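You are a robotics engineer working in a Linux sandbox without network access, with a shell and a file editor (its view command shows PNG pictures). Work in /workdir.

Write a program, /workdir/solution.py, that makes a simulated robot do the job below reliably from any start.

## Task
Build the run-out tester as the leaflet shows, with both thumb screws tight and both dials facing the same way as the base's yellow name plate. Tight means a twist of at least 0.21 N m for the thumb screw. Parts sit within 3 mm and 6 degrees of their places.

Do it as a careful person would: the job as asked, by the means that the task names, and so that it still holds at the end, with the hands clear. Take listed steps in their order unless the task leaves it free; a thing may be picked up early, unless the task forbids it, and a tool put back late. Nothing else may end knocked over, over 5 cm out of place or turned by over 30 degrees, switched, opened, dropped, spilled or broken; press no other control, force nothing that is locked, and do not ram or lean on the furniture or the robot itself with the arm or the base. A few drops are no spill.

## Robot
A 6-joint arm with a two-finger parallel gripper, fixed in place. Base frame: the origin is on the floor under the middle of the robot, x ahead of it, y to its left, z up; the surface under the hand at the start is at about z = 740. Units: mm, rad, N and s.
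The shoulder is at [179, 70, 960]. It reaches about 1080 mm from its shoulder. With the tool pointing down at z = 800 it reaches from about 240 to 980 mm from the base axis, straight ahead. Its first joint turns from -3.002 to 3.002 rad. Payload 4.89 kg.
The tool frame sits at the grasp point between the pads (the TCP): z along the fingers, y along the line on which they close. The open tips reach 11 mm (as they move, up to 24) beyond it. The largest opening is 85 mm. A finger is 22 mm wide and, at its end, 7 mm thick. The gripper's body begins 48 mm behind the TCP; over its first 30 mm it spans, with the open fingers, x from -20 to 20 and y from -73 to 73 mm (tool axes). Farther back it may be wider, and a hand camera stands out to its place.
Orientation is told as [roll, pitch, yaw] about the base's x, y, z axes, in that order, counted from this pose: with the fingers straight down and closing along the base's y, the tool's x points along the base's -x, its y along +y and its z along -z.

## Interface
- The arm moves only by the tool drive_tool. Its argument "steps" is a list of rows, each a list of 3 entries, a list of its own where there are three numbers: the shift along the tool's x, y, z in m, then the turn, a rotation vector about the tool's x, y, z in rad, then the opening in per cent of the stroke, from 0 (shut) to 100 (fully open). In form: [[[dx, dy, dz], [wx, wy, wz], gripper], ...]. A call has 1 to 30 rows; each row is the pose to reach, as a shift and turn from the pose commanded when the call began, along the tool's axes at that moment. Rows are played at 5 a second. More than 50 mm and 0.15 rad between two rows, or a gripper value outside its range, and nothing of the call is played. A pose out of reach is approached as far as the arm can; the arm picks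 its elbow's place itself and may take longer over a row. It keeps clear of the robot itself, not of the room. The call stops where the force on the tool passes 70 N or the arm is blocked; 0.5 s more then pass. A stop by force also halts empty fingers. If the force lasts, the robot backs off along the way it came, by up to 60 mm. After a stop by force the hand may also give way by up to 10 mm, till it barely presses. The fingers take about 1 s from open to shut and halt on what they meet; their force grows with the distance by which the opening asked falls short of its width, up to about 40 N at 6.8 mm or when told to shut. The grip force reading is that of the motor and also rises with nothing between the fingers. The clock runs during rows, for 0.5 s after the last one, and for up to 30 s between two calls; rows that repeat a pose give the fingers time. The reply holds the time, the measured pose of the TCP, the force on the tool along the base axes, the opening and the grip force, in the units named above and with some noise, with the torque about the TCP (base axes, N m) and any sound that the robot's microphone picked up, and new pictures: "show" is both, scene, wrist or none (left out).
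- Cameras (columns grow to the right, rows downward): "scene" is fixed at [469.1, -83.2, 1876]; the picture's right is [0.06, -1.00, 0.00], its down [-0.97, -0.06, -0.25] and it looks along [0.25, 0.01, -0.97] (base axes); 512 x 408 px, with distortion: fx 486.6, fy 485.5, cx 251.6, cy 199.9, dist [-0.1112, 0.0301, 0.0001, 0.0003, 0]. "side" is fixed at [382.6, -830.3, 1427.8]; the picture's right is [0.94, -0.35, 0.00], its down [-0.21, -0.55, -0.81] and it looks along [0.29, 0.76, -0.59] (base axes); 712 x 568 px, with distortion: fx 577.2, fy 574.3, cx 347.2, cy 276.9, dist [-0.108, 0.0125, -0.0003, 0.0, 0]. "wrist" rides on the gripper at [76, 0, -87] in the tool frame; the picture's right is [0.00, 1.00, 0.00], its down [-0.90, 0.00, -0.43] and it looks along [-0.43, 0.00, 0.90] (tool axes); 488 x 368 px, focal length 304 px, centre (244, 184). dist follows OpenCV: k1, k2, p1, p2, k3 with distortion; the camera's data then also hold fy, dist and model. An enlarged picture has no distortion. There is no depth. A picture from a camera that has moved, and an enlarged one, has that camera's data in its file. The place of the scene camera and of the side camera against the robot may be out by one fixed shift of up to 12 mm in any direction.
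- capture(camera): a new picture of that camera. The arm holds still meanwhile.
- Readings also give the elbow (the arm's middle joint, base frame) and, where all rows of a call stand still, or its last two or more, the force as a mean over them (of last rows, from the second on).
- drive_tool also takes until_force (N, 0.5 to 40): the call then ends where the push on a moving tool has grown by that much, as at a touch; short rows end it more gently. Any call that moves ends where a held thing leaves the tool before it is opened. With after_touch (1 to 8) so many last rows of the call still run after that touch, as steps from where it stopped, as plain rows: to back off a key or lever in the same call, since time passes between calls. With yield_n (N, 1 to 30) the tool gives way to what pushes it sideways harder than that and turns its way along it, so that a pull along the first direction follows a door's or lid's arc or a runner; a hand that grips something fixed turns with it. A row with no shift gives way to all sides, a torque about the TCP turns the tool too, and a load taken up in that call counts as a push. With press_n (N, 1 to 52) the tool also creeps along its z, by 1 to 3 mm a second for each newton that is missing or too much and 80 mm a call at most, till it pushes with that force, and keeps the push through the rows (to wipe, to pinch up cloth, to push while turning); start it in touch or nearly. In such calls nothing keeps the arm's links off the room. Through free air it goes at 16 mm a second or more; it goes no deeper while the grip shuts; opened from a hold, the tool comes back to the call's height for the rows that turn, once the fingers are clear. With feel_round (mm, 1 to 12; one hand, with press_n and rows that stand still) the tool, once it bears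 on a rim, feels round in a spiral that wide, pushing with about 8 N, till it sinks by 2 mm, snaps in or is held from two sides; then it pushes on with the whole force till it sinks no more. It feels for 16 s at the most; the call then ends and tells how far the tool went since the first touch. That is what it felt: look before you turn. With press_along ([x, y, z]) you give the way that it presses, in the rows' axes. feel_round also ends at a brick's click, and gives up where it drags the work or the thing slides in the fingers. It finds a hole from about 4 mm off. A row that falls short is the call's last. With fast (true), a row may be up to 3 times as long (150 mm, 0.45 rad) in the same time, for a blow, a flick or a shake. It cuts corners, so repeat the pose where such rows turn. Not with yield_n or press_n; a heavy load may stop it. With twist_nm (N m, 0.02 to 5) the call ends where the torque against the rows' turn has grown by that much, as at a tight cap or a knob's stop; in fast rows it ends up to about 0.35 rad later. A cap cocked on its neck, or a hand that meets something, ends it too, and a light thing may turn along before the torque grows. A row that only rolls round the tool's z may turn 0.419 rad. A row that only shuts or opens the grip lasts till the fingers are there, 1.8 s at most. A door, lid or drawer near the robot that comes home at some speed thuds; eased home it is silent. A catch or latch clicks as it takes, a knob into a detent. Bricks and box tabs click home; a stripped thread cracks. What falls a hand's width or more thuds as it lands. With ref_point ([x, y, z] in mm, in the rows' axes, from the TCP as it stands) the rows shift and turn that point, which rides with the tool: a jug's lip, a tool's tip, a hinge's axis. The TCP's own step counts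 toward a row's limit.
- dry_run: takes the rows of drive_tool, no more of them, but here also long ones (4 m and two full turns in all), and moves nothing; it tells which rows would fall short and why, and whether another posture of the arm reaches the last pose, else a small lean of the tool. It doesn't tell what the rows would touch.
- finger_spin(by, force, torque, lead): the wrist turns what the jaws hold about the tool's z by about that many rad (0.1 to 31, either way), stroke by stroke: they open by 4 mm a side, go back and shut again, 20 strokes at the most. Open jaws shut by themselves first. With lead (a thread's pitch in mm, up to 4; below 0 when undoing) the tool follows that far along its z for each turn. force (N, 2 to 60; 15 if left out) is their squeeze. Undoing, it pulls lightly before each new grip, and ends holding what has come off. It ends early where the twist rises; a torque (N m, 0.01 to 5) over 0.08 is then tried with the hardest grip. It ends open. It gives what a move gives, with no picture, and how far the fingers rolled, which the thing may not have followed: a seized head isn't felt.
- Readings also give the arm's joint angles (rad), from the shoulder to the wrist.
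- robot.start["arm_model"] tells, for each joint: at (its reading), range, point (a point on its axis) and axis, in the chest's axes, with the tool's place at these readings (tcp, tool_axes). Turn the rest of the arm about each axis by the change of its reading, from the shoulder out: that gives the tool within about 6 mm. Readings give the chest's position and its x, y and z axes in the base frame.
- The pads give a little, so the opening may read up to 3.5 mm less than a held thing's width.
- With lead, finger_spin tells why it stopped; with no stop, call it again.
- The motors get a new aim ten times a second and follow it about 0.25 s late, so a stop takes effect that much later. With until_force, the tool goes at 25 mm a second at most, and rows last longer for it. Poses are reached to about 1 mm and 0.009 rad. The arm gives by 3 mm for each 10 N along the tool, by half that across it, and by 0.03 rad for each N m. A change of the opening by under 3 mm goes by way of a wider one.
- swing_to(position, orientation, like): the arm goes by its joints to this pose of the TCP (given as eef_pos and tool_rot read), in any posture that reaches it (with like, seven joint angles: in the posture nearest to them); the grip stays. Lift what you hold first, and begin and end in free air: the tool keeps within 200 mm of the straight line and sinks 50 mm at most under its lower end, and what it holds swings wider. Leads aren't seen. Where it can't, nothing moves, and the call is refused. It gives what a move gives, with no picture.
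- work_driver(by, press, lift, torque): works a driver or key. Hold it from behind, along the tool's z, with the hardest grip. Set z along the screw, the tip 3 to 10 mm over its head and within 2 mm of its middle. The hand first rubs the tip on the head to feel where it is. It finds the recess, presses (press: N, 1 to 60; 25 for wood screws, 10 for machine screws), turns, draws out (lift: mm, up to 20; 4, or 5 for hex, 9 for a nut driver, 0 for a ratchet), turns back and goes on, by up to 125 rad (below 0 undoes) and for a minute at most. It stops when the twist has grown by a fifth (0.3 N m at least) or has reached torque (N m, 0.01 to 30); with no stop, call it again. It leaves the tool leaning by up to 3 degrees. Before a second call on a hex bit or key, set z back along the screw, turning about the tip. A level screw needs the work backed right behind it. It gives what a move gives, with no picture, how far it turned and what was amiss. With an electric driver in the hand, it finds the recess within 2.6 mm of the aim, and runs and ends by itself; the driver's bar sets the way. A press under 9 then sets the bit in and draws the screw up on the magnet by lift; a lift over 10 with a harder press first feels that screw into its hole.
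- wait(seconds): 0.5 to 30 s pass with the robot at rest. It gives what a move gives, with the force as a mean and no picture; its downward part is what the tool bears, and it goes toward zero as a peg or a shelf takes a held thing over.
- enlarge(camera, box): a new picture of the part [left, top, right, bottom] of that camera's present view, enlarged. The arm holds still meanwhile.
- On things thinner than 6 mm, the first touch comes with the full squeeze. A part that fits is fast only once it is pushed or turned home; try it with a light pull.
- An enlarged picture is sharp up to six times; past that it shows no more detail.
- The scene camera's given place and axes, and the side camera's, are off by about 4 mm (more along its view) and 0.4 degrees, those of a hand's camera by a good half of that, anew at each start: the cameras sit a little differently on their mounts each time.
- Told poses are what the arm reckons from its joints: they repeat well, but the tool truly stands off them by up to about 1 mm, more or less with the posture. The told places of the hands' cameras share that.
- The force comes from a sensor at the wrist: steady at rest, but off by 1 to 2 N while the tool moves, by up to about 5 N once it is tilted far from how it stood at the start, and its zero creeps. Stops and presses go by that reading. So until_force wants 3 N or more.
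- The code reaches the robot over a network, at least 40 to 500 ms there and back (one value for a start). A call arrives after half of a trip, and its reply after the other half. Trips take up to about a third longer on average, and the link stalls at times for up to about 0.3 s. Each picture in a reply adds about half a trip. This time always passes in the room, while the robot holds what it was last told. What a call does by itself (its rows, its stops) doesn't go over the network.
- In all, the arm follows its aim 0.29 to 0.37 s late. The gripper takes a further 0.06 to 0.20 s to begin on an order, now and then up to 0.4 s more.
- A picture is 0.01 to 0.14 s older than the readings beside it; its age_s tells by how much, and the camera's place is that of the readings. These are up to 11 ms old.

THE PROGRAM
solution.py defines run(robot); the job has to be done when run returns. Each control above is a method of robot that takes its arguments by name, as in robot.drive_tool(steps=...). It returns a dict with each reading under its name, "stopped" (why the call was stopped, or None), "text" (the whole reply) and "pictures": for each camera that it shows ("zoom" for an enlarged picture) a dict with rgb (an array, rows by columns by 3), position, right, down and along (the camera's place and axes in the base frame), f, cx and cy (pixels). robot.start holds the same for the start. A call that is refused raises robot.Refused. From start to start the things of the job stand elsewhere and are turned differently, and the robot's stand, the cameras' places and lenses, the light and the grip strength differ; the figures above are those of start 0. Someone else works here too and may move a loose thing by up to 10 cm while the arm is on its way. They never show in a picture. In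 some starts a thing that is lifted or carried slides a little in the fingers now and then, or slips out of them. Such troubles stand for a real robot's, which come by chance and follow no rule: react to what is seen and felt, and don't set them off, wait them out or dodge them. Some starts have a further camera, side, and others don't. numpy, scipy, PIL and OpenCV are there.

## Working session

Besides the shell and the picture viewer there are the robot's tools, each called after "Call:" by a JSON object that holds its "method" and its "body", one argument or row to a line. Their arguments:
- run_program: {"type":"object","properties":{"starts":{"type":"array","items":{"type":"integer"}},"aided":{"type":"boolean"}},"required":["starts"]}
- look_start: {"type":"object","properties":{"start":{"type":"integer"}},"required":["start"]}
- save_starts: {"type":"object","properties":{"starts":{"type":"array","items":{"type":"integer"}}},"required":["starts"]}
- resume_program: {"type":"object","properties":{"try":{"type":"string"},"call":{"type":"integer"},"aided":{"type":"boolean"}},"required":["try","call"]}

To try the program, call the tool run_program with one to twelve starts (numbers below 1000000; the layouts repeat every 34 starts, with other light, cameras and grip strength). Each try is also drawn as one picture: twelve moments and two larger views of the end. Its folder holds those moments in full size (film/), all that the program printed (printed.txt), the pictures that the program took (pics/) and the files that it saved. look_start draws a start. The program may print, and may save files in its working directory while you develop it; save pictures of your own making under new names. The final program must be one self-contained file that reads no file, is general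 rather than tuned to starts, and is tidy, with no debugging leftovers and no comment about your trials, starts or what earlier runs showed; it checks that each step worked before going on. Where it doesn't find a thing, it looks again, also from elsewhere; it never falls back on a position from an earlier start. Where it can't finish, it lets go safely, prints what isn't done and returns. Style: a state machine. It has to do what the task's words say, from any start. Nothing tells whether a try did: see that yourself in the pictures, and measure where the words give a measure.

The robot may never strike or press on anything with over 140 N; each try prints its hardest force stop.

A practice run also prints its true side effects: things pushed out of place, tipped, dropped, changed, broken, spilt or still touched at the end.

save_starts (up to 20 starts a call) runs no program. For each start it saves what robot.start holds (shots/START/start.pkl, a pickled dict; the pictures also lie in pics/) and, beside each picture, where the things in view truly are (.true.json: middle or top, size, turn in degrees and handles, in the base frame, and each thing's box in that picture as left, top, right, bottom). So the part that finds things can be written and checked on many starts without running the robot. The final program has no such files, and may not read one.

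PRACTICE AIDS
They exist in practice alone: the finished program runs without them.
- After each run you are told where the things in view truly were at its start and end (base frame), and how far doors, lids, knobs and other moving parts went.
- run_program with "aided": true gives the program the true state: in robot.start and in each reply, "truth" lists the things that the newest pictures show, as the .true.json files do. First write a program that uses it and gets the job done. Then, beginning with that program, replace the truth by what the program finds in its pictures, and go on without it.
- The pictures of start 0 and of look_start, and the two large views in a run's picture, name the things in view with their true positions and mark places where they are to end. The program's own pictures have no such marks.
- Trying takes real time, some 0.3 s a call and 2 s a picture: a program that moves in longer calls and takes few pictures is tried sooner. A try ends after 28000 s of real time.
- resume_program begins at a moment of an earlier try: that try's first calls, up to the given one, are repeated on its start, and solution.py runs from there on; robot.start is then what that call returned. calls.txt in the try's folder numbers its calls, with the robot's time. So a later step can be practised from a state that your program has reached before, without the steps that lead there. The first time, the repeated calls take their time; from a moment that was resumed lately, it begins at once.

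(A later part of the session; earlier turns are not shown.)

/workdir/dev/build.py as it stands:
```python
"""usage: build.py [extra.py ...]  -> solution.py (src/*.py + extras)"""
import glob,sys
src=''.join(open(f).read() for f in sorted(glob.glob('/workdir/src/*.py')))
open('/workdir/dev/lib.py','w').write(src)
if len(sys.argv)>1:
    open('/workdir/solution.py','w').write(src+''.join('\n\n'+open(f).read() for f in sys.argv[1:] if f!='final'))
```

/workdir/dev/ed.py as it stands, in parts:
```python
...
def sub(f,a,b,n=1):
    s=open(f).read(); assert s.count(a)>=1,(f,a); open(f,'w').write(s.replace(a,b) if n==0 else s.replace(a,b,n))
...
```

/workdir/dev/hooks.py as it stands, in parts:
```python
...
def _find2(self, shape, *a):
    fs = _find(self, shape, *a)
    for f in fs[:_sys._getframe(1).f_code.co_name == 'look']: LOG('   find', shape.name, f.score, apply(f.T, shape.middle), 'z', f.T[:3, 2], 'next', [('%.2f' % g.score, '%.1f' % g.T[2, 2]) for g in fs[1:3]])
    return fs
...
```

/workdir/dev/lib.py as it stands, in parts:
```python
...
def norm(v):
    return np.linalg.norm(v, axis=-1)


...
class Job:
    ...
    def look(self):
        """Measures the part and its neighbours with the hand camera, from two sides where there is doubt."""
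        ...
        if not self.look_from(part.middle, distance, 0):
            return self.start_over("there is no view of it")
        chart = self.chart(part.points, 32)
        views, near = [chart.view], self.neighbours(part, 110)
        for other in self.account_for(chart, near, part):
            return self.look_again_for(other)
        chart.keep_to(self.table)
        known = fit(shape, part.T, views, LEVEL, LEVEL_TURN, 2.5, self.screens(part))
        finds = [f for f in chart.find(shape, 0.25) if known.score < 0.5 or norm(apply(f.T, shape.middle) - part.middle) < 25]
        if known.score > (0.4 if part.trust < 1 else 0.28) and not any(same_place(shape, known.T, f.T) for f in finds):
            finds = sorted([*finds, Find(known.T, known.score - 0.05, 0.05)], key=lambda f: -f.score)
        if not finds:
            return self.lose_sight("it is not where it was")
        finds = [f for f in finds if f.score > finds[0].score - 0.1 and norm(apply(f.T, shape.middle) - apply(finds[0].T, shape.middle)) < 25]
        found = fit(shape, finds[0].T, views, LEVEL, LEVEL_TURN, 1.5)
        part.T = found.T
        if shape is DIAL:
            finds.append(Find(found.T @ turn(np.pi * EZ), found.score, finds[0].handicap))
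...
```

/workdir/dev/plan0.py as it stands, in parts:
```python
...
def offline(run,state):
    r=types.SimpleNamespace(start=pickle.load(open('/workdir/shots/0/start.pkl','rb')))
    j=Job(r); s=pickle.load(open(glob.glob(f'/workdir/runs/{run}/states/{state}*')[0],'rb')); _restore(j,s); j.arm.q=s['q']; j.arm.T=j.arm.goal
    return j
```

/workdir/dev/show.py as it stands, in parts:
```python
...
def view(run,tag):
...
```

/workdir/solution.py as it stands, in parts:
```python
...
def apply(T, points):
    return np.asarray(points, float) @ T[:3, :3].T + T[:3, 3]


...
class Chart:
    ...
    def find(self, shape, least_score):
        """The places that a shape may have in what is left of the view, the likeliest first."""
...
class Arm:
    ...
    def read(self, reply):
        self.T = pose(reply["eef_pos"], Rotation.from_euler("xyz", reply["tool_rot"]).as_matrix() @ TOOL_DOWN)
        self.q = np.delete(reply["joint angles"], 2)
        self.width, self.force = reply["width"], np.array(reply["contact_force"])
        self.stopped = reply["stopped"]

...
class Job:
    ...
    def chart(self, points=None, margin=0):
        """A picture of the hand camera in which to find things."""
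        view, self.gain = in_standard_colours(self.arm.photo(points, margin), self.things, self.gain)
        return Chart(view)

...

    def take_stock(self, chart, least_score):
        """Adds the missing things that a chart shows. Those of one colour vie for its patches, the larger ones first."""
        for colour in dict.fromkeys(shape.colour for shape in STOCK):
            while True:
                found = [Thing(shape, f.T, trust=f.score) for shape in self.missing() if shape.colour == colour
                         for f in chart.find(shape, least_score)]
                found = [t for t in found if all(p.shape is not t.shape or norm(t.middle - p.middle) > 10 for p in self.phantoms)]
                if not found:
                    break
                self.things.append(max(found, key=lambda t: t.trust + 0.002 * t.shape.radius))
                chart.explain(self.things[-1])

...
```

```bash
cd /workdir; cat src/d_survey.py
```

```text
# ---------------------------------------------------------------- finding things on the table

TABLE_Z = 740.0
MAP_X, MAP_Y, MAP_PIXEL = (300.0, 1160.0), (-780.0, 620.0), 0.7
TABLE_COLOUR = np.array([180.0, 171.0, 152.0])
BEARINGS = 12
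LEVEL, LEVEL_TURN = (2, 2, 0.01), (1e-4, 1e-4, 0.03)


def to_pixels(picture, points):
    """Where points show in a fixed camera's whole picture, with its lens distortion."""
    d = points - picture["position"]
    xy = np.stack([d @ picture["right"], d @ picture["down"]], -1) / (d @ picture["along"])[..., None]
    k1, k2 = picture.get("dist", (0, 0))[:2]
    r2 = (xy ** 2).sum(-1, keepdims=True)
    return xy * (1 + k1 * r2 + k2 * r2 ** 2) * [picture["f"], picture.get("fy", picture["f"])] + [picture["cx"], picture["cy"]]


def view_of(picture):
    axes = Rotation.from_matrix(np.c_[picture["right"], picture["down"], picture["along"]]).as_matrix()
    return View(picture["rgb"], pose(picture["position"], axes), picture["f"], (picture["cx"], picture["cy"]))


def table_grid(step):
    xs, ys = np.arange(MAP_X[1], MAP_X[0], -step) - step / 2, np.arange(MAP_Y[1], MAP_Y[0], -step) - step / 2
    return np.stack(np.broadcast_arrays(xs[:, None], ys, TABLE_Z), -1, dtype=np.float32)


def tile_boxes(picture):
    """Boxes of a fixed camera's picture that, enlarged, cover the table at the map's scale."""
    size = np.array(picture["rgb"].shape[1::-1])
    uv = to_pixels(picture, table_grid(10.0)[3:-3, 3:-3].reshape(-1, 3))
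    uv = uv[np.all((uv > 0) & (uv < size), 1)]
    box = size * MAP_PIXEL * picture["f"] / (picture["position"][2] - TABLE_Z)
    corners = product(*(spaced(a, max(a, b - s), s - 8) for a, b, s in zip(uv.min(0), uv.max(0), box)))
    return [[int(c) for c in (*at, *(at + box))] for at in np.array(list(corners))
            if np.all((uv > at + 4) & (uv < at + box - 4), 1).sum() > 10]


def stitch(whole, tiles):
    """One view, looking straight down from the camera's place, with the table's colour made standard."""
    grid = table_grid(MAP_PIXEL)
    total, weight = np.zeros(grid.shape, np.float32), np.zeros(grid.shape[:2], np.float32)
    for tile in tiles:
        uv = tile.project(grid[::8, ::8])[0]
        rows, columns = np.nonzero(tile.frames(uv))
        if len(rows):
            inner = grid[8 * rows, 8 * columns]
            gain = np.median((sample(whole["rgb"], to_pixels(whole, inner)) + 1.0) / (sample(tile.rgb, uv[rows, columns]) + 1.0), 0)
            area = np.s_[max(8 * rows.min() - 8, 0):8 * rows.max() + 8, max(8 * columns.min() - 8, 0):8 * columns.max() + 8]
            uv = tile.project(grid[area])[0]
            w = np.clip(np.minimum(uv, tile.size - uv).min(-1) - 1, 0, 30) ** 3
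            total[area] += sample(tile.rgb, uv) * gain * w[..., None]
            weight[area] += w
    rgb = total / np.maximum(weight, 1e-6)[..., None]
    middle = (weight > 0) & (abs(grid[..., 0] - 680) < 220) & (abs(grid[..., 1] + 60) < 400)
    rgb *= TABLE_COLOUR / np.median(rgb[middle], 0)
    eye = np.asarray(whole["position"], float)
    centre = (MAP_Y[1] - eye[1]) / MAP_PIXEL, (MAP_X[1] - eye[0]) / MAP_PIXEL
    return View(rgb, pose(eye, np.c_[-EY, -EX, -EZ]), (eye[2] - TABLE_Z) / MAP_PIXEL, centre)


def in_standard_colours(view, things, gain):
    """A hand camera's view with the table's colour made standard, and the gain that did it; gain is a first guess."""
    bare = ~view.cover([h for t in things for h in t.shape.hulls(t.T)] + [h for s, T in view.screens for h in s.hulls(T)], 6)
    if gain is not None:
        bare &= colour_masks((view.rgb * gain).astype(np.float32))["table"]
    if bare.mean() > 0.05 or gain is None:
        gain = TABLE_COLOUR / np.median(view.rgb[bare], 0)
    return View((view.rgb * gain).astype(np.float32), view.T, view.f, view.centre, view.screens), gain


def colour_masks(rgb):
    """Which pixels have which of the things' colours, once the table's colour is standard."""
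    h, s, v = cv2.split(cv2.cvtColor(cv2.GaussianBlur(rgb, (0, 0), 0.8), cv2.COLOR_RGB2HSV))
    beige = (h > 25) & (h < 60) & (s > 0.095) & (s < 0.27)
    return {"black": (v < 90) & (v > 3) & (s < 0.55) & ~(beige & (v > 72)),
            "red": ((h < 12) | (h > 345)) & (s > 0.5) & (v > 45),
            "orange": (h > 12) & (h < 34) & (s > 0.72) & (v > 140),
            "brass": (h > 34) & (h < 60) & (s > 0.38) & (v > 55),
            "wood": (h > 18) & (h < 38) & (s > 0.36) & (s < 0.75) & (v > 70),
            "blue": (h > 200) & (h < 235) & (s > 0.5) & (v > 45),
            "slate": (h > 180) & (h < 250) & (s > 0.07) & (s < 0.42) & (v > 50) & (v < 160),
            "white": (s < 0.1) & (v > 175),
            "steel": ((s < 0.085) | (h > 90) & (h < 300) & (s < 0.2)) & (v > 40),
            "table": beige & (v > 72)}


class Responses:
    """For each of a few bearings, how near each pixel of a view is to an edge of that bearing."""

    def __init__(self, view, spread):
        self.view = view
        du, dv = view.slopes
        uu, vv, uv = (np.einsum("ijk,ijk->ij", a, b) for a, b in ((du, du), (dv, dv), (du, dv)))
        size, angle = np.sqrt(uu + vv), 0.5 * np.arctan2(2 * uv, uu - vv)
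        grid = np.stack(np.meshgrid(*(np.arange(0.5, n, dtype=np.float32) for n in view.size)), -1)
        across = np.stack([np.cos(angle), np.sin(angle)], -1)
        crest = (size >= sample(size, grid + across)) & (size >= sample(size, grid - across))
        self.edges = np.where(crest, np.clip((size - 2.5) / 5, 0, 1), 0).astype(np.float32)
        self.angle, self.spread = angle, spread
        self.maps = np.zeros((BEARINGS, *size.shape), np.uint8)
        self.refresh(np.s_[:, :])

    def refresh(self, area):
        for k in range(BEARINGS):
            aligned = self.edges[area] * np.cos(self.angle[area] - k * np.pi / BEARINGS) ** 10
            near = cv2.GaussianBlur(aligned.astype(np.float32), (0, 0), self.spread) * 2.5 * self.spread
            self.maps[k][area] = 255 * np.minimum(near, 1)

    def blurred(self, spread):
        other = copy(self)
        other.spread, other.maps = spread, np.empty_like(self.maps)
        other.refresh(np.s_[:, :])
        return other

    def forget(self, mask):
        """Takes the edges under a mask out."""
        if mask.any():
            x, y, w, h = cv2.boundingRect(mask.astype(np.uint8))
            self.edges[mask] = 0
            self.refresh(np.s_[max(y - 12, 0):y + h + 12, max(x - 12, 0):x + w + 12])

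    def scores(self, shape, T, shifts, screens=()):
        """How well the thing's outline meets edges, for each of these shifts of it."""
        view = self.view
        points, normals = view.outline(shape, T, screens)
        every = len(points) // 160 + 1
        points, normals = points[::every], normals[::every]
        middle = apply(T, shape.middle)
        moves = np.rint(view.project(middle + shifts)[0] - view.project(middle)[0]).astype(int)
        at = np.floor(view.project(points)[0]).astype(int) + moves[:, None]
        u, v = np.clip(at[..., 0], 0, view.size[0] - 1), np.clip(at[..., 1], 0, view.size[1] - 1)
        k = np.rint(np.arctan2(normals[:, 1], normals[:, 0]) / np.pi * BEARINGS).astype(int) % BEARINGS
        return self.maps[k, v, u].sum(1) / (255 * (len(points) + 8))


def search(shape, poses, responses, radius, step, count=3, screens=()):
    """The best few of these poses, each at its best level shift."""
    shifts, found = level_shifts(radius, step), []
    for T in poses:
        scores = np.mean([r.scores(shape, T, shifts, screens) for r in responses], 0)
        found.append(Fit(shifted(T, shifts[scores.argmax()]), scores.max(), 0))
    return sorted(found, key=lambda f: -f.score)[:count]


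def lying(pitch):
    return rot((90 - pitch) * DEG * EY)


UPRIGHT, UPTURNED = np.eye(3), rot(np.pi * EX)

# The ways in which a thing comes to rest: its rotation, the turns about the vertical
# that differ, their step, and how much better than the usual way this one must fit.
RESTS = {
    BASE: [(UPRIGHT, 360, 1.5, 0)], BRIDGE: [(UPRIGHT, 180, 1.5, 0)], CRADLE: [(UPRIGHT, 180, 3, 0)],
    SCREW_RACK: [(UPRIGHT, 360, 2, 0)], PIN_RACK: [(UPRIGHT, 360, 2, 0)],
    VEE: [(UPRIGHT, 180, 6, 0), (lying(0), 360, 8, 0.05), (UPTURNED, 180, 8, 0.2), (rot(90 * DEG * EX), 360, 8, 0.1)],
    DOWEL: [(UPRIGHT, 1, 1, 0), (lying(0), 180, 8, 0)],
    BAR: [(lying(0), 180, 1.5, 0)],
    STOP: [(UPRIGHT, 1, 1, 0), (lying(0), 360, 6, 0), (UPTURNED, 1, 1, 0.1)],
    PILLAR: [(UPRIGHT, 1, 1, 0), (lying(0), 360, 5, 0), (UPTURNED, 1, 1, 0.1)],
    COLLAR: [(UPRIGHT, 1, 1, 0), (lying(0), 360, 12, 0.03), (UPTURNED, 1, 1, 0.05)],
    BUSH: [(UPRIGHT, 1, 1, 0), (lying(0), 360, 12, 0.03), (lying(16), 360, 12, 0.03), (UPTURNED, 1, 1, 0.05)],
    PIN: [(UPRIGHT, 1, 1, 0), (lying(8), 360, 6, 0), (lying(0), 360, 6, 0), (UPTURNED, 1, 1, 0.05)],
    SCREW: [(lying(6), 360, 3, 0), (UPTURNED, 1, 1, 0.1)],
    DIAL: [(rot(-90 * DEG * EX), 360, 3, 0), (rot(90 * DEG * EX), 360, 3, 0.03)],
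}


@dataclass
class Find:
    """A pose that a picture suggests for a thing. The handicap of its way of resting is taken off the score."""
    T: np.ndarray
    score: float
    handicap: float


def resting(shape, R, at, level):
    """The pose with this rotation whose middle is over a point and whose lowest point is at a level."""
    middle = R @ shape.middle
    return pose([at[0] - middle[0], at[1] - middle[1], level - (shape.points @ R[2]).min()], R)


def sunk_share(points, things, depth=2.0):
    """The share of these points that are so deep inside the table or other things."""
    return np.any([points[:, 2] < TABLE_Z - depth] + [t.shape.inside(apply(inv(t.T), points), -depth) for t in things], 0).mean()


def touches(points, things):
    return any(t.shape.inside(apply(inv(t.T), points), 3.5).any() for t in things)


def grown(mask, pixels):
    disc = cv2.getStructuringElement(cv2.MORPH_ELLIPSE, (2 * abs(pixels) + 1,) * 2)
    return (cv2.dilate if pixels > 0 else cv2.erode)(mask.astype(np.uint8), disc) > 0


def broad(mask, radius):
    """What is left of a mask where a disc of this radius fits into it."""
    core = cv2.distanceTransform(mask.astype(np.uint8), cv2.DIST_L2, 5) > radius
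    return cv2.distanceTransform((~core).astype(np.uint8), cv2.DIST_L2, 5) < radius


def blobs(mask, least):
    """The pixel coordinates of each patch of a mask that has at least that many pixels, largest first."""
    _, labels, stats, _ = cv2.connectedComponentsWithStats(mask.astype(np.uint8))
    found = [np.argwhere(labels[y:y + h, x:x + w] == i)[:, ::-1] + [x + 0.5, y + 0.5]
             for i, (x, y, w, h, area) in enumerate(stats) if i and area >= least]
    return sorted(found, key=len, reverse=True)


def level_shifts(radius, step):
    line = np.arange(-np.floor(radius / step), np.floor(radius / step) + 1) * step
    return np.array([(x, y, 0) for x, y in product(line, line) if np.hypot(x, y) <= radius])


class Chart:
    """A view from above, in standard colours, and what the things found in it so far explain."""

    def __init__(self, view):
        self.pixel = view.project(view.on_level(view.size / 2, TABLE_Z + 10))[1] / view.f
        self.view, self.masks, self.responses = view, colour_masks(view.rgb), Responses(view, max(1.2, 0.5 / self.pixel))
        self.masks["pale"] = self.masks["white"] | broad(self.masks["steel"], 14 / self.pixel)
        self.explained = grown(~view.rgb.any(2), 3)
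        for shape, T in view.screens:
            self.explained |= view.cover(shape.hulls(T), 5)
        self.responses.forget(self.explained)
        self.things, self.evidence, self.accounts = [], {}, {}

    def table_outline(self):
        uv = np.vstack(blobs(grown(self.masks["table"] & ~self.explained, -4), 20000))
        return self.view.on_level(cv2.convexHull(uv.astype(np.float32))[:, 0], TABLE_Z)

    def keep_to(self, table):
        self.explained |= ~self.view.cover([table])

    def explain(self, thing, spare=None):
        """Takes a thing out of the view, but for what lies on top of a flat one and for a thing to spare in front of it."""
        view, shape, T = self.view, thing.shape, thing.T
        mask = view.cover(shape.hulls(T), round(2.8 / self.pixel))
        if shape in DECKS:
            block = shape.solids[0]
            own = [ring([x, y, block.size[2]], r + c, [], 3.0)[:, :3] for x, y, r, c in block.holes]
            own = view.cover([apply(T, points) for points in own + [NAME_PLATE] * (shape is BASE)], round(1.5 / self.pixel))
            own |= self.masks[shape.colour] | self.masks["steel"] & ~self.masks["black"] & (shape.colour == "white")
            mask &= own | ~view.cover([apply(T, block.hulls[0][1::2])], -2)
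        if spare:
            ahead = spare.points[view.unhidden(spare.points, spare.shape, spare.T, [(shape, T)])]
            mask &= ~(view.cover([ahead] * (len(ahead) > 2), 2) & view.cover(spare.shape.hulls(spare.T), 2))
        self.explained |= mask
        self.responses.forget(grown(mask, -2) | mask & ~grown(~self.explained & ~self.masks["table"], 3))
        self.things.append(thing)
        self.evidence = {}

    def patches(self, colour, least):
        mask = self.masks[colour] & ~self.explained
        return blobs(grown(grown(grown(mask, 1), -2), 1), least)

    def leftovers(self):
        """The patches that are neither table nor a known thing nor, with their soft edges, shadows."""
        mask = grown(grown(~self.explained & ~self.masks["table"], 1), -round(1 / self.pixel) - 1)
        patches = blobs(grown(mask, round(3 / self.pixel)), 120 / self.pixel ** 2)
        rims = [self.responses.edges[tuple(uv.astype(int).T[::-1])].sum() * self.pixel for uv in patches]
        return [patches[i] for i in np.argsort(rims)[::-1] if rims[i] > 25]

    def has_colour(self, uv, shape):
        """Whether a fair share of these pixels have a colour of a shape."""
        u, v = uv.astype(int).T
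        return (self.masks[shape.colour] | self.masks["black"] & shape.trim.any())[v, u].mean() > 0.15

    def tints(self, shape, T):
        """Points of a thing that show its colour, and its bare ones. Steel mirrors the table but where it faces up."""
        points, normals = apply(T, shape.points), shape.normals @ T[:3, :3].T
        facing, up = (unit(self.view.eye - points) * normals).sum(1) > 0.3, normals[:, 2] > 0.6
        groups = {"black": shape.trim, shape.colour: shape.painted & (up if shape.colour == "steel" else True),
                  "any": ~shape.painted & ~shape.trim & up}
        return {colour: np.random.default_rng(0).permutation(points[facing & group])[:120]
                for colour, group in groups.items() if (facing & group).any()}

    def likeness(self, tints, shifts):
        """How far the points have their colours, from -1 to 1, for each of these shifts."""
        view, table, scores = self.view, self.masks["table"], []
        for colour, points in tints.items():
            if colour not in self.evidence:
                signs = np.where(self.masks.get(colour, ~table), 1, np.where(table, -1, -0.4)) * ~self.explained
                self.evidence[colour] = cv2.GaussianBlur(signs.astype(np.float32), (0, 0), 1.0)
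            middle = points.mean(0)
            at = view.project(points)[0] + (view.project(middle + shifts)[0] - view.project(middle)[0])[:, None]
            scores.append(sample(self.evidence[colour], at).mean(1))
        return np.mean(scores or [np.zeros(len(shifts))], 0)

    def levels(self, uv):
        """The heights on which a thing that shows at these pixels may rest."""
        found = [TABLE_Z]
        for deck in (t for t in self.things if t.shape in DECKS):
            top = deck.T[2, 3] + DECKS[deck.shape]
            local = apply(inv(deck.T), self.view.on_level(uv, top + 8))
            if np.all(abs(local[:, :2]) < deck.shape.high[:2] + 6, 1).mean() > 0.25:
                found.append(top)
        return found

    def guesses(self, shape, uv):
        """Poses of a shape that put its colour on a patch, the likeliest first, each with its kind of rest and its level."""
        found = []
        rotations = [(kind, rot(a * DEG * EZ) @ R) for kind, (R, span, step, _) in enumerate(RESTS[shape])
                     for a in np.arange(0, span, step)]
        for level, (kind, R) in product(self.levels(uv), rotations):
            T = resting(shape, R, self.view.on_level(uv.mean(0), level), level)
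            tints = self.tints(shape, T)
            if shape.colour in tints:
                points = tints[shape.colour]
                patch = self.view.on_level(uv, points[:, 2].mean()) - points.mean(0)
                excess = norm(patch - patch.mean(0)).max() - norm(points - points.mean(0)).max()
                shifts = patch.mean(0) + level_shifts(3 + abs(excess), max(1.2, abs(excess) / 9))
                if excess > 15:
                    shifts = np.vstack([shifts, patch[::len(patch) // 500 + 1]])
                scores = self.likeness(tints, shifts)
                found.append((scores.max(), shifted(T, shifts[scores.argmax()]), kind, level))
        return sorted(found, key=lambda f: -f[0])

    def rating(self, shape, T, shifts=np.zeros((1, 3))):
        return 0.7 * self.responses.scores(shape, T, shifts) + 0.3 * self.likeness(self.tints(shape, T), shifts)

    def confirm(self, thing):
        """Takes a thing out of the view if it shows about where it is thought to be, and tells whether it does."""
        shifts = level_shifts(5.0, 1.0)
        ratings = self.rating(thing.shape, thing.T, shifts)
        if ratings.max() > 0.33:
            self.explain(Thing(thing.shape, shifted(thing.T, shifts[ratings.argmax()])))
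        return ratings.max() > 0.33

    def explain_patch(self, shape, uv):
        """The poses of a shape that best account for a patch of its colour, one for each likely kind of rest and level."""
        guesses = self.guesses(shape, uv)
        shifts = level_shifts(18.0, 1.0) if shape in DECKS else level_shifts(5.0, np.clip(1.5 * self.pixel, 0.5, 0.7))
        rated, best = [], {}
        decks = [t for t in self.things if t.shape in DECKS and t.shape is not shape]
        for rank, (likeness, T, kind, level) in enumerate(guesses):
            if (rank < 150 or RESTS[shape][kind][1] == 1) and likeness > max(guesses[0][0] - 0.35, -0.2):
                scores = self.rating(shape, T, shifts)
                T = shifted(T, shifts[scores.argmax()])
                sunk = min(sunk_share(apply(T, shape.points[::5]), decks), 0.1)
                rated.append((scores.max() - RESTS[shape][kind][3] - sunk, T, (kind, level), sunk))
        rated.sort(key=lambda r: -r[0])
        for rank, (score, T, rest, sunk) in enumerate(rated):
            if rank < (8 if shape.radius > 80 else 3) or rest not in best and score > rated[0][0] - 0.15:
                fitted, handicap = fit(shape, T, [self.view], (3, 3, 0.01), (1e-4, 1e-4, 0.05), 2.0).T, RESTS[shape][rest[0]][3]
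                options = [Find(T, score, handicap), Find(fitted, self.rating(shape, fitted)[0] + 0.01 - handicap - sunk, handicap)]
                best[rest] = max(options + [best.get(rest, options[0])], key=lambda f: f.score)
        return list(best.values())

    def find(self, shape, least_score):
        """The places that a shape may have in what is left of the view, the likeliest first."""
        least, most = PATCH_AREAS[shape]
        found = []
        for uv in [p for p in self.patches(shape.colour, least / self.pixel ** 2) if len(p) * self.pixel ** 2 < most][:14]:
            key = shape, len(uv), *uv[0]
            if key not in self.accounts:
                self.accounts[key] = self.explain_patch(shape, uv)
            found += self.accounts[key]
        framed = [f for f in found if self.view.frames(self.view.project(apply(f.T, shape.points))[0]).mean() > 0.5]
        return sorted((f for f in framed if f.score > least_score), key=lambda f: -f.score)

    def find_leaflet(self):
        """The leaflet is where the edges are densest; it leans away from the robot."""
        near_paper = cv2.blur(self.masks["table"].astype(np.float32), (101, 101))
        density = cv2.blur(self.responses.edges * near_paper, (401, 201))
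        at = self.view.on_level(np.unravel_index(density.argmax(), density.shape)[::-1], TABLE_Z + 100)
        poses = [pose([at[0] - 60, at[1], TABLE_Z], rot(a * DEG * EZ) @ rot(lean * DEG * EY))
                 for a, lean in product(np.arange(-20, 20.1, 1.0), (-4, 0, 4))]
        rough = search(LEAFLET, poses, [self.responses.blurred(3.5)], 140, 3.5, 6)
        return max((fit(LEAFLET, f.T, [self.view], (5, 5, 1), (1e-4, 0.05, 0.03), 5.0) for f in rough), key=lambda f: f.score)


def far_edge(table):
    """The pose of the table's edge that stands against the wall, with x pointing away from the robot."""
    angle = min(np.arange(-15, 15.1, 0.5) * DEG, key=lambda a: np.ptp(table @ heading(a)))
    return pose((table @ heading(angle)).max() * heading(angle) + TABLE_Z * EZ, rot(angle * EZ))


# Flat things on which others may lie, with the height of their tops.
DECKS = {BASE: BASE_TOP, BRIDGE: 12.0, CRADLE: 13.5, SCREW_RACK: 52.0, PIN_RACK: 28.0}
# The least and the most area of its colour that a thing may show, merged with others or partly hidden.
PATCH_AREAS = {BASE: (8000, 60000), BRIDGE: (1200, 15000), SCREW_RACK: (4000, 25000), PIN_RACK: (5000, 25000),
               CRADLE: (500, 9000), DIAL: (400, 3500), VEE: (500, 9000), SCREW: (200, 6000), COLLAR: (90, 2000),
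               PIN: (90, 2000), STOP: (100, 3000), BUSH: (80, 3000), PILLAR: (100, 4000), BAR: (120, 4000), DOWEL: (20, 1200)}


def merit(shape, found, charts, others):
    """A fit's score with what the colours add to it, less what it sinks into other things."""
    likeness = np.mean([c.likeness(c.tints(shape, found.T), np.zeros((1, 3))) for c in charts])
    return found.score + 0.3 * likeness - 2 * sunk_share(apply(found.T, shape.points), others)


def leaning_poses(shape, T, charts):
    """The likeliest poses of a thing that may lie on or against others, from its pose as the first chart has it."""
    middle, step = apply(T, shape.middle), min(2.5 / shape.radius, 6 * DEG)
    sight = unit(charts[0].view.eye - middle)
    rises = np.arange(max(TABLE_Z - apply(T, shape.points)[:, 2].min() - 1, -55), 55, 0.8)
    shifts = (level_shifts(1.7, 0.8)[:, None] + rises[:, None] * sight / sight[2]).reshape(-1, 3)
    tilts = level_shifts(26 * DEG, step)
    if shape.round and abs(T[2, 2]) < 0.7:
        tilts = np.outer(np.arange(-30 * DEG, 30 * DEG, step / 2), unit(np.cross(EZ, T[:3, 2])))
    elif shape is BRIDGE:
        tilts = np.outer(np.arange(-8 * DEG, 8 * DEG, step / 2), T[:3, 1])
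    found = []
    for tilt in tilts:
        P = turned_about(T, middle, rot(tilt))
        scores = np.mean([c.rating(shape, P, shifts) for c in charts], 0)
        scores[apply(P, shape.points)[:, 2].min() + shifts[:, 2] < TABLE_Z - 2.5] = -1
        found.append((scores.max(), shifted(P, shifts[scores.argmax()])))
    return [P for _, P in sorted(found, key=lambda f: -f[0])[:5]]


def likeliest_pose(shape, finds, charts, others):
    """Which of the poses that the first chart suggests, or which leaning one near them, all the charts bear out best."""
    views, screens = [c.view for c in charts], [(t.shape, t.T) for t in others]
    fits = [(fit(shape, f.T, views, LEVEL, LEVEL_TURN, 1.5, screens), f.handicap) for f in finds]
    plain = max(fits, key=lambda pair: merit(shape, pair[0], charts, others) - pair[1])[0]
    for T in leaning_poses(shape, plain.T, charts):
        leaning = fit(shape, T, views, 3, 0.1, 2.0, screens)
        points = apply(leaning.T, shape.points)
        propped = abs(points - apply(plain.T, shape.points))[:, 2].max() > 3 and touches(points, others)
        fits.append((leaning, 0.05 if propped else 0.22))
    return max(fits, key=lambda pair: merit(shape, pair[0], charts, others) - pair[1])[0]


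def fit_propped(shape, uv, charts, others):
    """The pose of a thing that shows at these pixels of the first chart and may be propped up in any way."""
    first, rng, poses = charts[0].view, np.random.default_rng(0), []
    for R in Rotation.random(300 if shape.round else 1500, random_state=0).as_matrix():
        T = resting(shape, R, (0, 0), TABLE_Z)
        bulk = apply(T, shape.points.mean(0))
        poses.append(shifted(T, first.on_level(uv.mean(0), bulk[2]) - bulk))
    sight = first.eye - first.on_level(uv.mean(0), TABLE_Z)
    for radius, rises, step, keep, scatter in ((24, (0, 54), 3.0, 20, 9), (8, (-10, 10), 1.6, 10, 4), (4, (-5, 5), 0.8, 6, 0)):
        responses, rated = [c.responses.blurred(step / c.pixel) for c in charts], []
        for T in poses:
            tints = [c.tints(shape, T) for c in charts]
            for shifts, count in ((level_shifts(radius, step), 1), (np.outer(spaced(*rises, step), sight / sight[2]), len(charts))):
                scores = np.mean([0.6 * r.scores(shape, T, shifts) + 0.4 * c.likeness(t, shifts)
                                  for c, r, t in zip(charts[:count], responses, tints)], 0)
                T = shifted(T, shifts[scores.argmax()])
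                tints = [{colour: points + shifts[scores.argmax()] for colour, points in t.items()} for t in tints]
            rated.append(Fit(T, scores.max(), 0))
        best = sorted(rated, key=lambda f: -f.score)[:keep]
        poses = [turned_about(f.T, apply(f.T, shape.points.mean(0)), rot(change * DEG))
                 for f in best for change in rng.normal(0, scatter, (20, 3)) * (np.arange(20) > 0)[:, None]]
    poses = [f.T @ flip for f in best for flip in (np.eye(4), pose(2 * shape.middle, UPTURNED))]
    fits = [fit(shape, T, [c.view for c in charts], 3, 0.1, 2.5, [(t.shape, t.T) for t in others]) for T in poses]
    return max(fits, key=lambda f: merit(shape, f, charts, others))
```

```bash
cd /workdir/dev; cat plan0.py; cat t12.py; cat t33.py; cat brief.py; cat ed.py
```

```text
"""offline helper: job=offline(run,state)"""
from util import *
import lib,types
src=open('/workdir/dev/hooks.py').read()
exec(src[src.index('_SH = '):src.index('STATES = ')])
def offline(run,state):
    r=types.SimpleNamespace(start=pickle.load(open('/workdir/shots/0/start.pkl','rb')))
    j=Job(r); s=pickle.load(open(glob.glob(f'/workdir/runs/{run}/states/{state}*')[0],'rb')); _restore(j,s); j.arm.q=s['q']; j.arm.T=j.arm.goal
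    return j
"""replay look states offline: t12.py RUN... [filter]"""
from plan0 import *
from show import view
import re, multiprocessing as mp
NAMES={'dowel':'steel dowel','end stop':'brass end stop','vee block':'vee block','test bar':'test bar','pillar':'bridge pillar','bridge':'tester bridge','collar':'clamp collar','bush':'brass stem bush'}
def cases(run):
    out=[];cur=None
    for l in open(f'/workdir/runs/{run}/log.txt'):
        if l.startswith('=='):
            cur=None
            if l.startswith('== look'): cur=[run,'%04d_look'%int(l.split('call')[1].split()[0]),[]]; out.append(cur)
        elif cur and 'photo p' in l: cur[2].append(l.split()[1])
    return [c for c in out if c[2]]
def one(c):
    run,state,tags=c; j=offline(run,state); j.misses=[]; j.phantoms=[]; j.obstacles=lambda:[]; todo=list(tags); p=j.part; t0=time.time()
    j.look_from=lambda *a:bool(todo); j.arm.photo=lambda *a:view(run,todo.pop(0)); j.setback=lambda *a:None
    old=view(run,tags[0]).d
    nxt=j.look(); tr=[t for t in pickle.load(open(f'/workdir/runs/{run}/truth.pkl','rb')) if t['name']==NAMES.get(p.shape.name)]
    s='%s %s %-11s %s z %s %s %.0fs'%(run[4:],tags,p.shape.name,p.middle,p.T[:3,2],nxt.__name__,time.time()-t0); bad=nxt.__name__!='plan'
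    if tr:
        t=min(tr,key=lambda t:norm(t['centre']-p.middle)); e=p.middle-t['centre']; s+=' err %s tilt %s'%(e,t['tilt']); bad|=norm(e[:2])>2 or abs(e[2])>1.5
    else:
        f=f'/workdir/runs/{run}/pose%02d.pkl'%j.seats.index(j.seat)
        if os.path.exists(f): T=pickle.load(open(f,'rb'))[1]; e=p.middle-apply(T,p.shape.middle); s+=' vs old %s'%e; bad|=norm(e)>1
    ims=[overlay(view(run,t),[(p.shape,p.T)],1,pad=20,label=run[9:]+t) for t in tags]
    return s,bad,len(tags)>1,ims
if __name__=='__main__':
    cs=[c for r in sys.argv[1:] if 'start' in r for c in cases(r) if len(c[2])>1 or 'all' in sys.argv]
    R=mp.Pool(2).map(one,cs,1); print(len(R),'cases')
    for s,bad,two,_ in R:
        if bad or 'v' in sys.argv: print('BAD' if bad else '   ',s)
    sheet(sum([r[3] for r in R if r[1] or 'v' in sys.argv],[]) or [np.zeros((9,9,3),np.uint8)],'/tmp/a.png')
"""replays the first survey of runs"""
from show import *
from plan0 import offline
import lib
for run in sys.argv[1:]:
    first=sorted(os.listdir(f'/workdir/runs/{run}/states'))[0][:4]
    j=offline(run,first); v=view(run,'p001'); old=list(j.things)
    j.things=[t for t in j.things if t.built or t.shape is LEAFLET]; j.part=None; j.phantoms=[]
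    j.travel=lambda *a,**k:True; j.arm.scene_map=lambda: v
    t=time.time(); j.survey()
    near=lambda a,ts: min([norm(a.middle-b.middle) for b in ts if b.shape is a.shape],default=99)
    print(run,'%.0fs'%(time.time()-t),'dials',[('%.2f'%t.trust,np.rint(t.middle).astype(int).tolist(),'up' if t.T[2,1]<0 else 'DOWN') for t in j.loose(DIAL)],
      'missing',[s.name for s in j.missing()],'new',[(t.shape.name,'%.2f'%t.trust,np.rint(t.middle).astype(int).tolist()) for t in j.things if near(t,old)>8],flush=True)
"""brief.py run_dir [from_seat]: one line per part move"""
import sys,re
for d in sys.argv[1:]:
    print('#####',d); out='';chk=[]
    L=open(f'/workdir/runs/{d}/log.txt').read().split('\n'); st=''
    def nums(s): return re.findall(r'-?\d+\.?\d*(?:e-?\d+)?',s)
    def vec(l,key): return ','.join('%.1f'%float(x) for x in nums(l.split(key)[1].split(']')[0]))
    for i,l in enumerate(L):
        w=l.split()
        if not w: continue
        if chk and not l.startswith('   fit check'):
            out+=' chk%.2f z%s'%max(chk); chk=[]
        if w[0]=='==':
            st=w[1]
            if st in('nudge','look','survey','finish','sweep','inspect','give_up'):
                if out: print(out)
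                out='%s %s #%s r%s'%(st[:6],' '.join(w[2:-4]).replace('None',''),w[-3],w[-1])
            elif st not in('plan','pick','carry','aim','check','choose'): out+=' '+st[:3].upper()
        elif w[0]=='!!': out+=' !!'+' '.join(w[2:])
        elif w[0]=='fit':
            sc=float(l.split('score')[1].split()[0])
            if w[1]=='nb' or w[1]=='likeliest_pose': pass
            elif w[1]=='check': chk.append((sc,vec(l,' at ').split(',')[2]))
            elif w[1]=='measure_in_hand': out+=' hand%.2f(%s;%s)'%(sc,vec(l,'moved'),vec(l,'rot').split(',')[1])
            elif w[1] in('pick','aim'): out+=' %s%.2f(%s)'%(w[1][0],sc,','.join(vec(l,'moved').split(',')[:2]))
            else: out+=' %s%.2f'%(w[1][0],sc)
        elif w[0]=='likeliest': out+=' two'+w[1]
        elif w[0]=='find' and st=='look': out+=' f'+re.search(r' (-?\d\.\d\d) ',l).group(1)
        elif w[0]=='move': out+=' cost%s t%s'%(w[2],l.split('tilt')[1].split()[0])+(' ASIDE' if 'aside' in l else '')
        elif w[0][0]=='#':
            if 'feel' in l: out+=' FEEL'
            if st in('insert',) and ('press_n' in l or 'until' in l): out+=' z%s F(%s)'%(nums(l.split('[')[1])[2],vec(l,' F '))
            tail=l.split(' w ')[1].split(' ',1)[1].strip() if ' w ' in l else ''
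            tail=re.sub(r"\[.hardest press of base[^\]]*\]","",tail).strip()
            if tail and "TOUCH" not in tail: out+=' {%s}'%tail[:170]
        elif w[0] in('Traceback','File') or 'Error' in l: out+='\n'+l
    print(out)
A,B,C,D,E_,F,G,H=['/workdir/'+f for f in('src/a_head.py','src/b_shapes.py','src/c_vision.py','src/d_survey.py','src/e_arm.py','src/f_plan.py','src/g_job.py','dev/hooks.py')]
def sub(f,a,b,n=1):
    s=open(f).read(); assert s.count(a)>=1,(f,a); open(f,'w').write(s.replace(a,b) if n==0 else s.replace(a,b,n))
def span(f,a,b,new):
    """replace from the start of a up to (not including) b; b=None: to the end"""
    s=open(f).read(); i=s.index(a); j=len(s) if b is None else s.index(b,i+1); open(f,'w').write(s[:i]+new+s[j:])
```

```bash
cd /workdir; python3 dev/build.py; cd dev; (python3 t33.py 022_start27 022_start28 022_start29 022_start30 022_start31 022_start32 022_start33 > /tmp/o1.txt 2>&1 &) ; python3 t33.py 020_start20 020_start21 020_start22 020_start23 020_start24 020_start25 020_start26 > /tmp/o2.txt 2>&1; sleep 10; cut -c1-420 /tmp/o1.txt /tmp/o2.txt
```

```text
022_start27 34s dials [('0.69', [795, -349, 749], 'up'), ('0.63', [724, -551, 749], 'up')] missing [] new []
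022_start28 40s dials [('0.71', [985, -172, 749], 'up'), ('0.65', [478, -195, 749], 'up')] missing ['bush'] new []
022_start29 50s dials [('0.64', [660, -350, 749], 'up'), ('0.61', [886, -460, 749], 'up')] missing [] new []
022_start30 40s dials [('0.70', [876, -152, 749], 'up'), ('0.67', [825, -465, 749], 'up')] missing [] new []
022_start31 42s dials [('0.64', [480, -498, 749], 'DOWN'), ('0.61', [553, -618, 749], 'up')] missing [] new [('dowel', '0.34', [842, 16, 768])]
022_start32 34s dials [('0.61', [568, -367, 749], 'DOWN'), ('0.59', [532, -449, 749], 'DOWN')] missing [] new []
022_start33 28s dials [('0.65', [705, -486, 749], 'up'), ('0.46', [914, -318, 749], 'up')] missing [] new []
020_start20 34s dials [('0.61', [624, -569, 749], 'DOWN'), ('0.61', [864, -264, 749], 'up')] missing [] new []
020_start21 33s dials [('0.61', [537, -368, 749], 'DOWN'), ('0.60', [931, -264, 749], 'DOWN')] missing [] new []
020_start22 40s dials [('0.61', [503, -329, 749], 'up'), ('0.55', [852, -418, 749], 'up')] missing [] new []
020_start23 45s dials [('0.67', [648, -503, 749], 'up'), ('0.66', [764, -400, 749], 'up')] missing [] new []
020_start24 45s dials [('0.66', [860, -357, 749], 'DOWN')] missing ['dial', 'bush'] new [('dowel', '0.36', [766, -268, 798])]
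020_start25 34s dials [('0.64', [842, -182, 749], 'up'), ('0.63', [677, -513, 749], 'up')] missing ['dowel'] new []
020_start26 31s dials [('0.65', [638, -447, 749], 'up'), ('0.65', [634, -363, 749], 'up')] missing [] new [('end stop', '0.29', [807, 206, 797])]
```

```bash
cd /workdir/dev; cat > t39.py <<'E'
"""replay look states offline w/o truth: t39.py RUN... ; prints those whose result differs from the log"""
from plan0 import *
from show import view
import re, multiprocessing as mp
def cases(run):
    out=[];cur=None
    for l in open(f'/workdir/runs/{run}/log.txt'):
        if l.startswith('=='):
            if cur: cur.append(l.split()[1])
            cur=None
            if l.startswith('== look'): cur=[run,'%04d_look'%int(l.split('call')[1].split()[0]),[],[None]]; out.append(cur)
        elif cur and 'photo p' in l: cur[2].append(l.split()[1])
        elif cur and l.startswith('   fit look'): cur[3][0]=np.array(l.split(' at [')[1].strip('] \n').split(),float)
        elif cur and l.startswith('   likeliest'): cur[3][0]=np.array(l.split('[')[1].split(']')[0].split(),float)
    return [c for c in out if c[2] and len(c)==5]
def one(c):
    run,state,tags,(was,),then=c; j=offline(run,state); j.misses=[]; j.phantoms=[]; j.obstacles=lambda:[]; todo=list(tags); p=j.part; t0=time.time()
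    j.look_from=lambda *a:bool(todo); j.arm.photo=lambda *a:view(run,todo.pop(0)); j.setback=lambda *a:None
    j.look_again_for=lambda o:j.survey
    nxt=j.look()
    bad=nxt.__name__!=then or was is None or norm(p.middle-was)>1
    return '%s %s %s %-11s %s was %s z %s %s(was %s) %.0fs'%(run,state,tags,p.shape.name,p.middle,was,p.T[:3,2],nxt.__name__,then,time.time()-t0),bad
if __name__=='__main__':
    cs=[c for r in sys.argv[1:] if 'start' in r for c in cases(r)]
    R=mp.Pool(2).map(one,cs,1); print(len(R),'cases')
    for s,bad in R:
        if bad: print(s)
E
timeout 560 python3 t39.py 022_start32 022_start27 2>&1 | cut -c1-230 | tail -40
```

```text
59 cases
022_start32 0317_look ['p088'] pillar      [ 767.99 -524.23  776.5 ] was [ 806.02 -594.37  752.96] z [-0. -0.  1.] plan(was plan) 1s
022_start32 0321_look ['p090'] pillar      [ 806.02 -594.37  752.96] was [ 805.96 -598.92  752.96] z [ 1. -0.  0.] survey(was survey) 0s
022_start32 0342_look ['p092'] pillar      [ 768.05 -524.31  776.5 ] was [ 805.5  -594.5   752.96] z [-0.  0.  1.] plan(was plan) 1s
022_start32 0347_look ['p094'] pillar      [ 805.5  -594.5   752.96] was [ 805.97 -598.57  752.96] z [ 1. -0.  0.] survey(was survey) 0s
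022_start32 0368_look ['p096'] pillar      [ 768.05 -524.2   776.5 ] was [ 805.87 -594.39  752.96] z [-0.  0.  1.] plan(was plan) 1s
022_start32 0373_look ['p098'] pillar      [ 805.87 -594.39  752.96] was [ 805.8  -598.39  752.96] z [ 1. -0.  0.] survey(was survey) 0s
022_start32 0394_look ['p100'] pillar      [ 767.99 -524.54  776.5 ] was [ 809.83 -594.85  752.96] z [0. 0. 1.] plan(was plan) 1s
022_start32 0399_look ['p102'] pillar      [ 809.83 -594.85  752.96] was [ 810.3  -598.61  752.96] z [ 1. -0.  0.] survey(was survey) 0s
022_start32 0420_look ['p104'] pillar      [ 768.23 -524.08  776.5 ] was [ 805.96 -594.33  752.96] z [ 0. -0.  1.] plan(was plan) 1s
022_start32 0425_look ['p106'] pillar      [ 805.96 -594.33  752.96] was [ 806.27 -598.89  752.96] z [ 1. -0.  0.] survey(was survey) 0s
022_start32 0446_look ['p108'] pillar      [ 768.02 -524.06  776.5 ] was [ 804.91 -594.34  752.96] z [ 0. -0.  1.] plan(was plan) 0s
022_start32 0451_look ['p110'] pillar      [ 804.91 -594.34  752.96] was [ 804.67 -598.66  752.96] z [ 1. -0.  0.] survey(was survey) 0s
022_start32 0472_look ['p112'] pillar      [ 768.05 -524.43  776.5 ] was [ 806.9  -594.76  752.96] z [ 0. -0.  1.] plan(was plan) 0s
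022_start32 0477_look ['p114'] pillar      [ 806.9  -594.76  752.96] was [ 807.23 -598.51  752.96] z [ 1. -0.  0.] survey(was survey) 0s
022_start32 0498_look ['p116'] pillar      [ 767.93 -524.13  776.5 ] was [ 806.31 -594.42  752.96] z [-0.  0.  1.] plan(was plan) 1s
022_start32 0503_look ['p118'] pillar      [ 806.31 -594.42  752.96] was [ 805.75 -598.42  752.96] z [ 1. -0.  0.] survey(was survey) 0s
022_start32 0524_look ['p120'] pillar      [ 768.01 -524.38  776.5 ] was [ 806.48 -594.65  752.96] z [-0. -0.  1.] plan(was plan) 0s
```

```bash
cd /workdir/dev; cat > e1.py <<'E'
from ed import *
sub(G,'''    def take_stock(self, chart, least_score):''','''    def candidates(self, chart, shape, least_score):
        """The places that a chart suggests for a shape, but for those where it has been sought in vain."""
        return [f for f in chart.find(shape, least_score)
                if all(p.shape is not shape or norm(apply(f.T, shape.middle) - p.middle) > 10 for p in self.phantoms)]

    def take_stock(self, chart, least_score):''')
sub(G,'''                         for f in chart.find(shape, least_score)]
                found = [t for t in found if all(p.shape is not t.shape or norm(t.middle - p.middle) > 10 for p in self.phantoms)]
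''','''                         for f in self.candidates(chart, shape, least_score)]
''')
sub(G,'''        finds = [f for f in chart.find(shape, 0.25) if known.score < 0.5 or norm(apply(f.T, shape.middle) - part.middle) < 25]
''','''        finds = [f for f in self.candidates(chart, shape, 0.25)
                 if known.score < 0.5 or norm(apply(f.T, shape.middle) - part.middle) < 25]
''')
sub(H,"_sys._getframe(1).f_code.co_name == 'look']","_sys._getframe(2).f_code.co_name == 'look']")
E
python3 e1.py; cd ..; python3 dev/build.py; cd dev; timeout 300 python3 t39.py 022_start33 2>&1 | cut -c1-200 | tail; cd ..; python3 dev/build.py dev/hooks.py /tmp/cfg.py; python3 -c "import ast;ast.parse(open('/workdir/solution.py').read())"; tail -3 solution.py; df -h /workdir | tail -1; du -sh runs
```

```text
23 cases


STOP_AT=lambda job,name: _N['calls']>950 or _tm.time()-_N['t0']>5400
/dev/vda        252G  6.3G   75G   8% /
4.8G	runs
```

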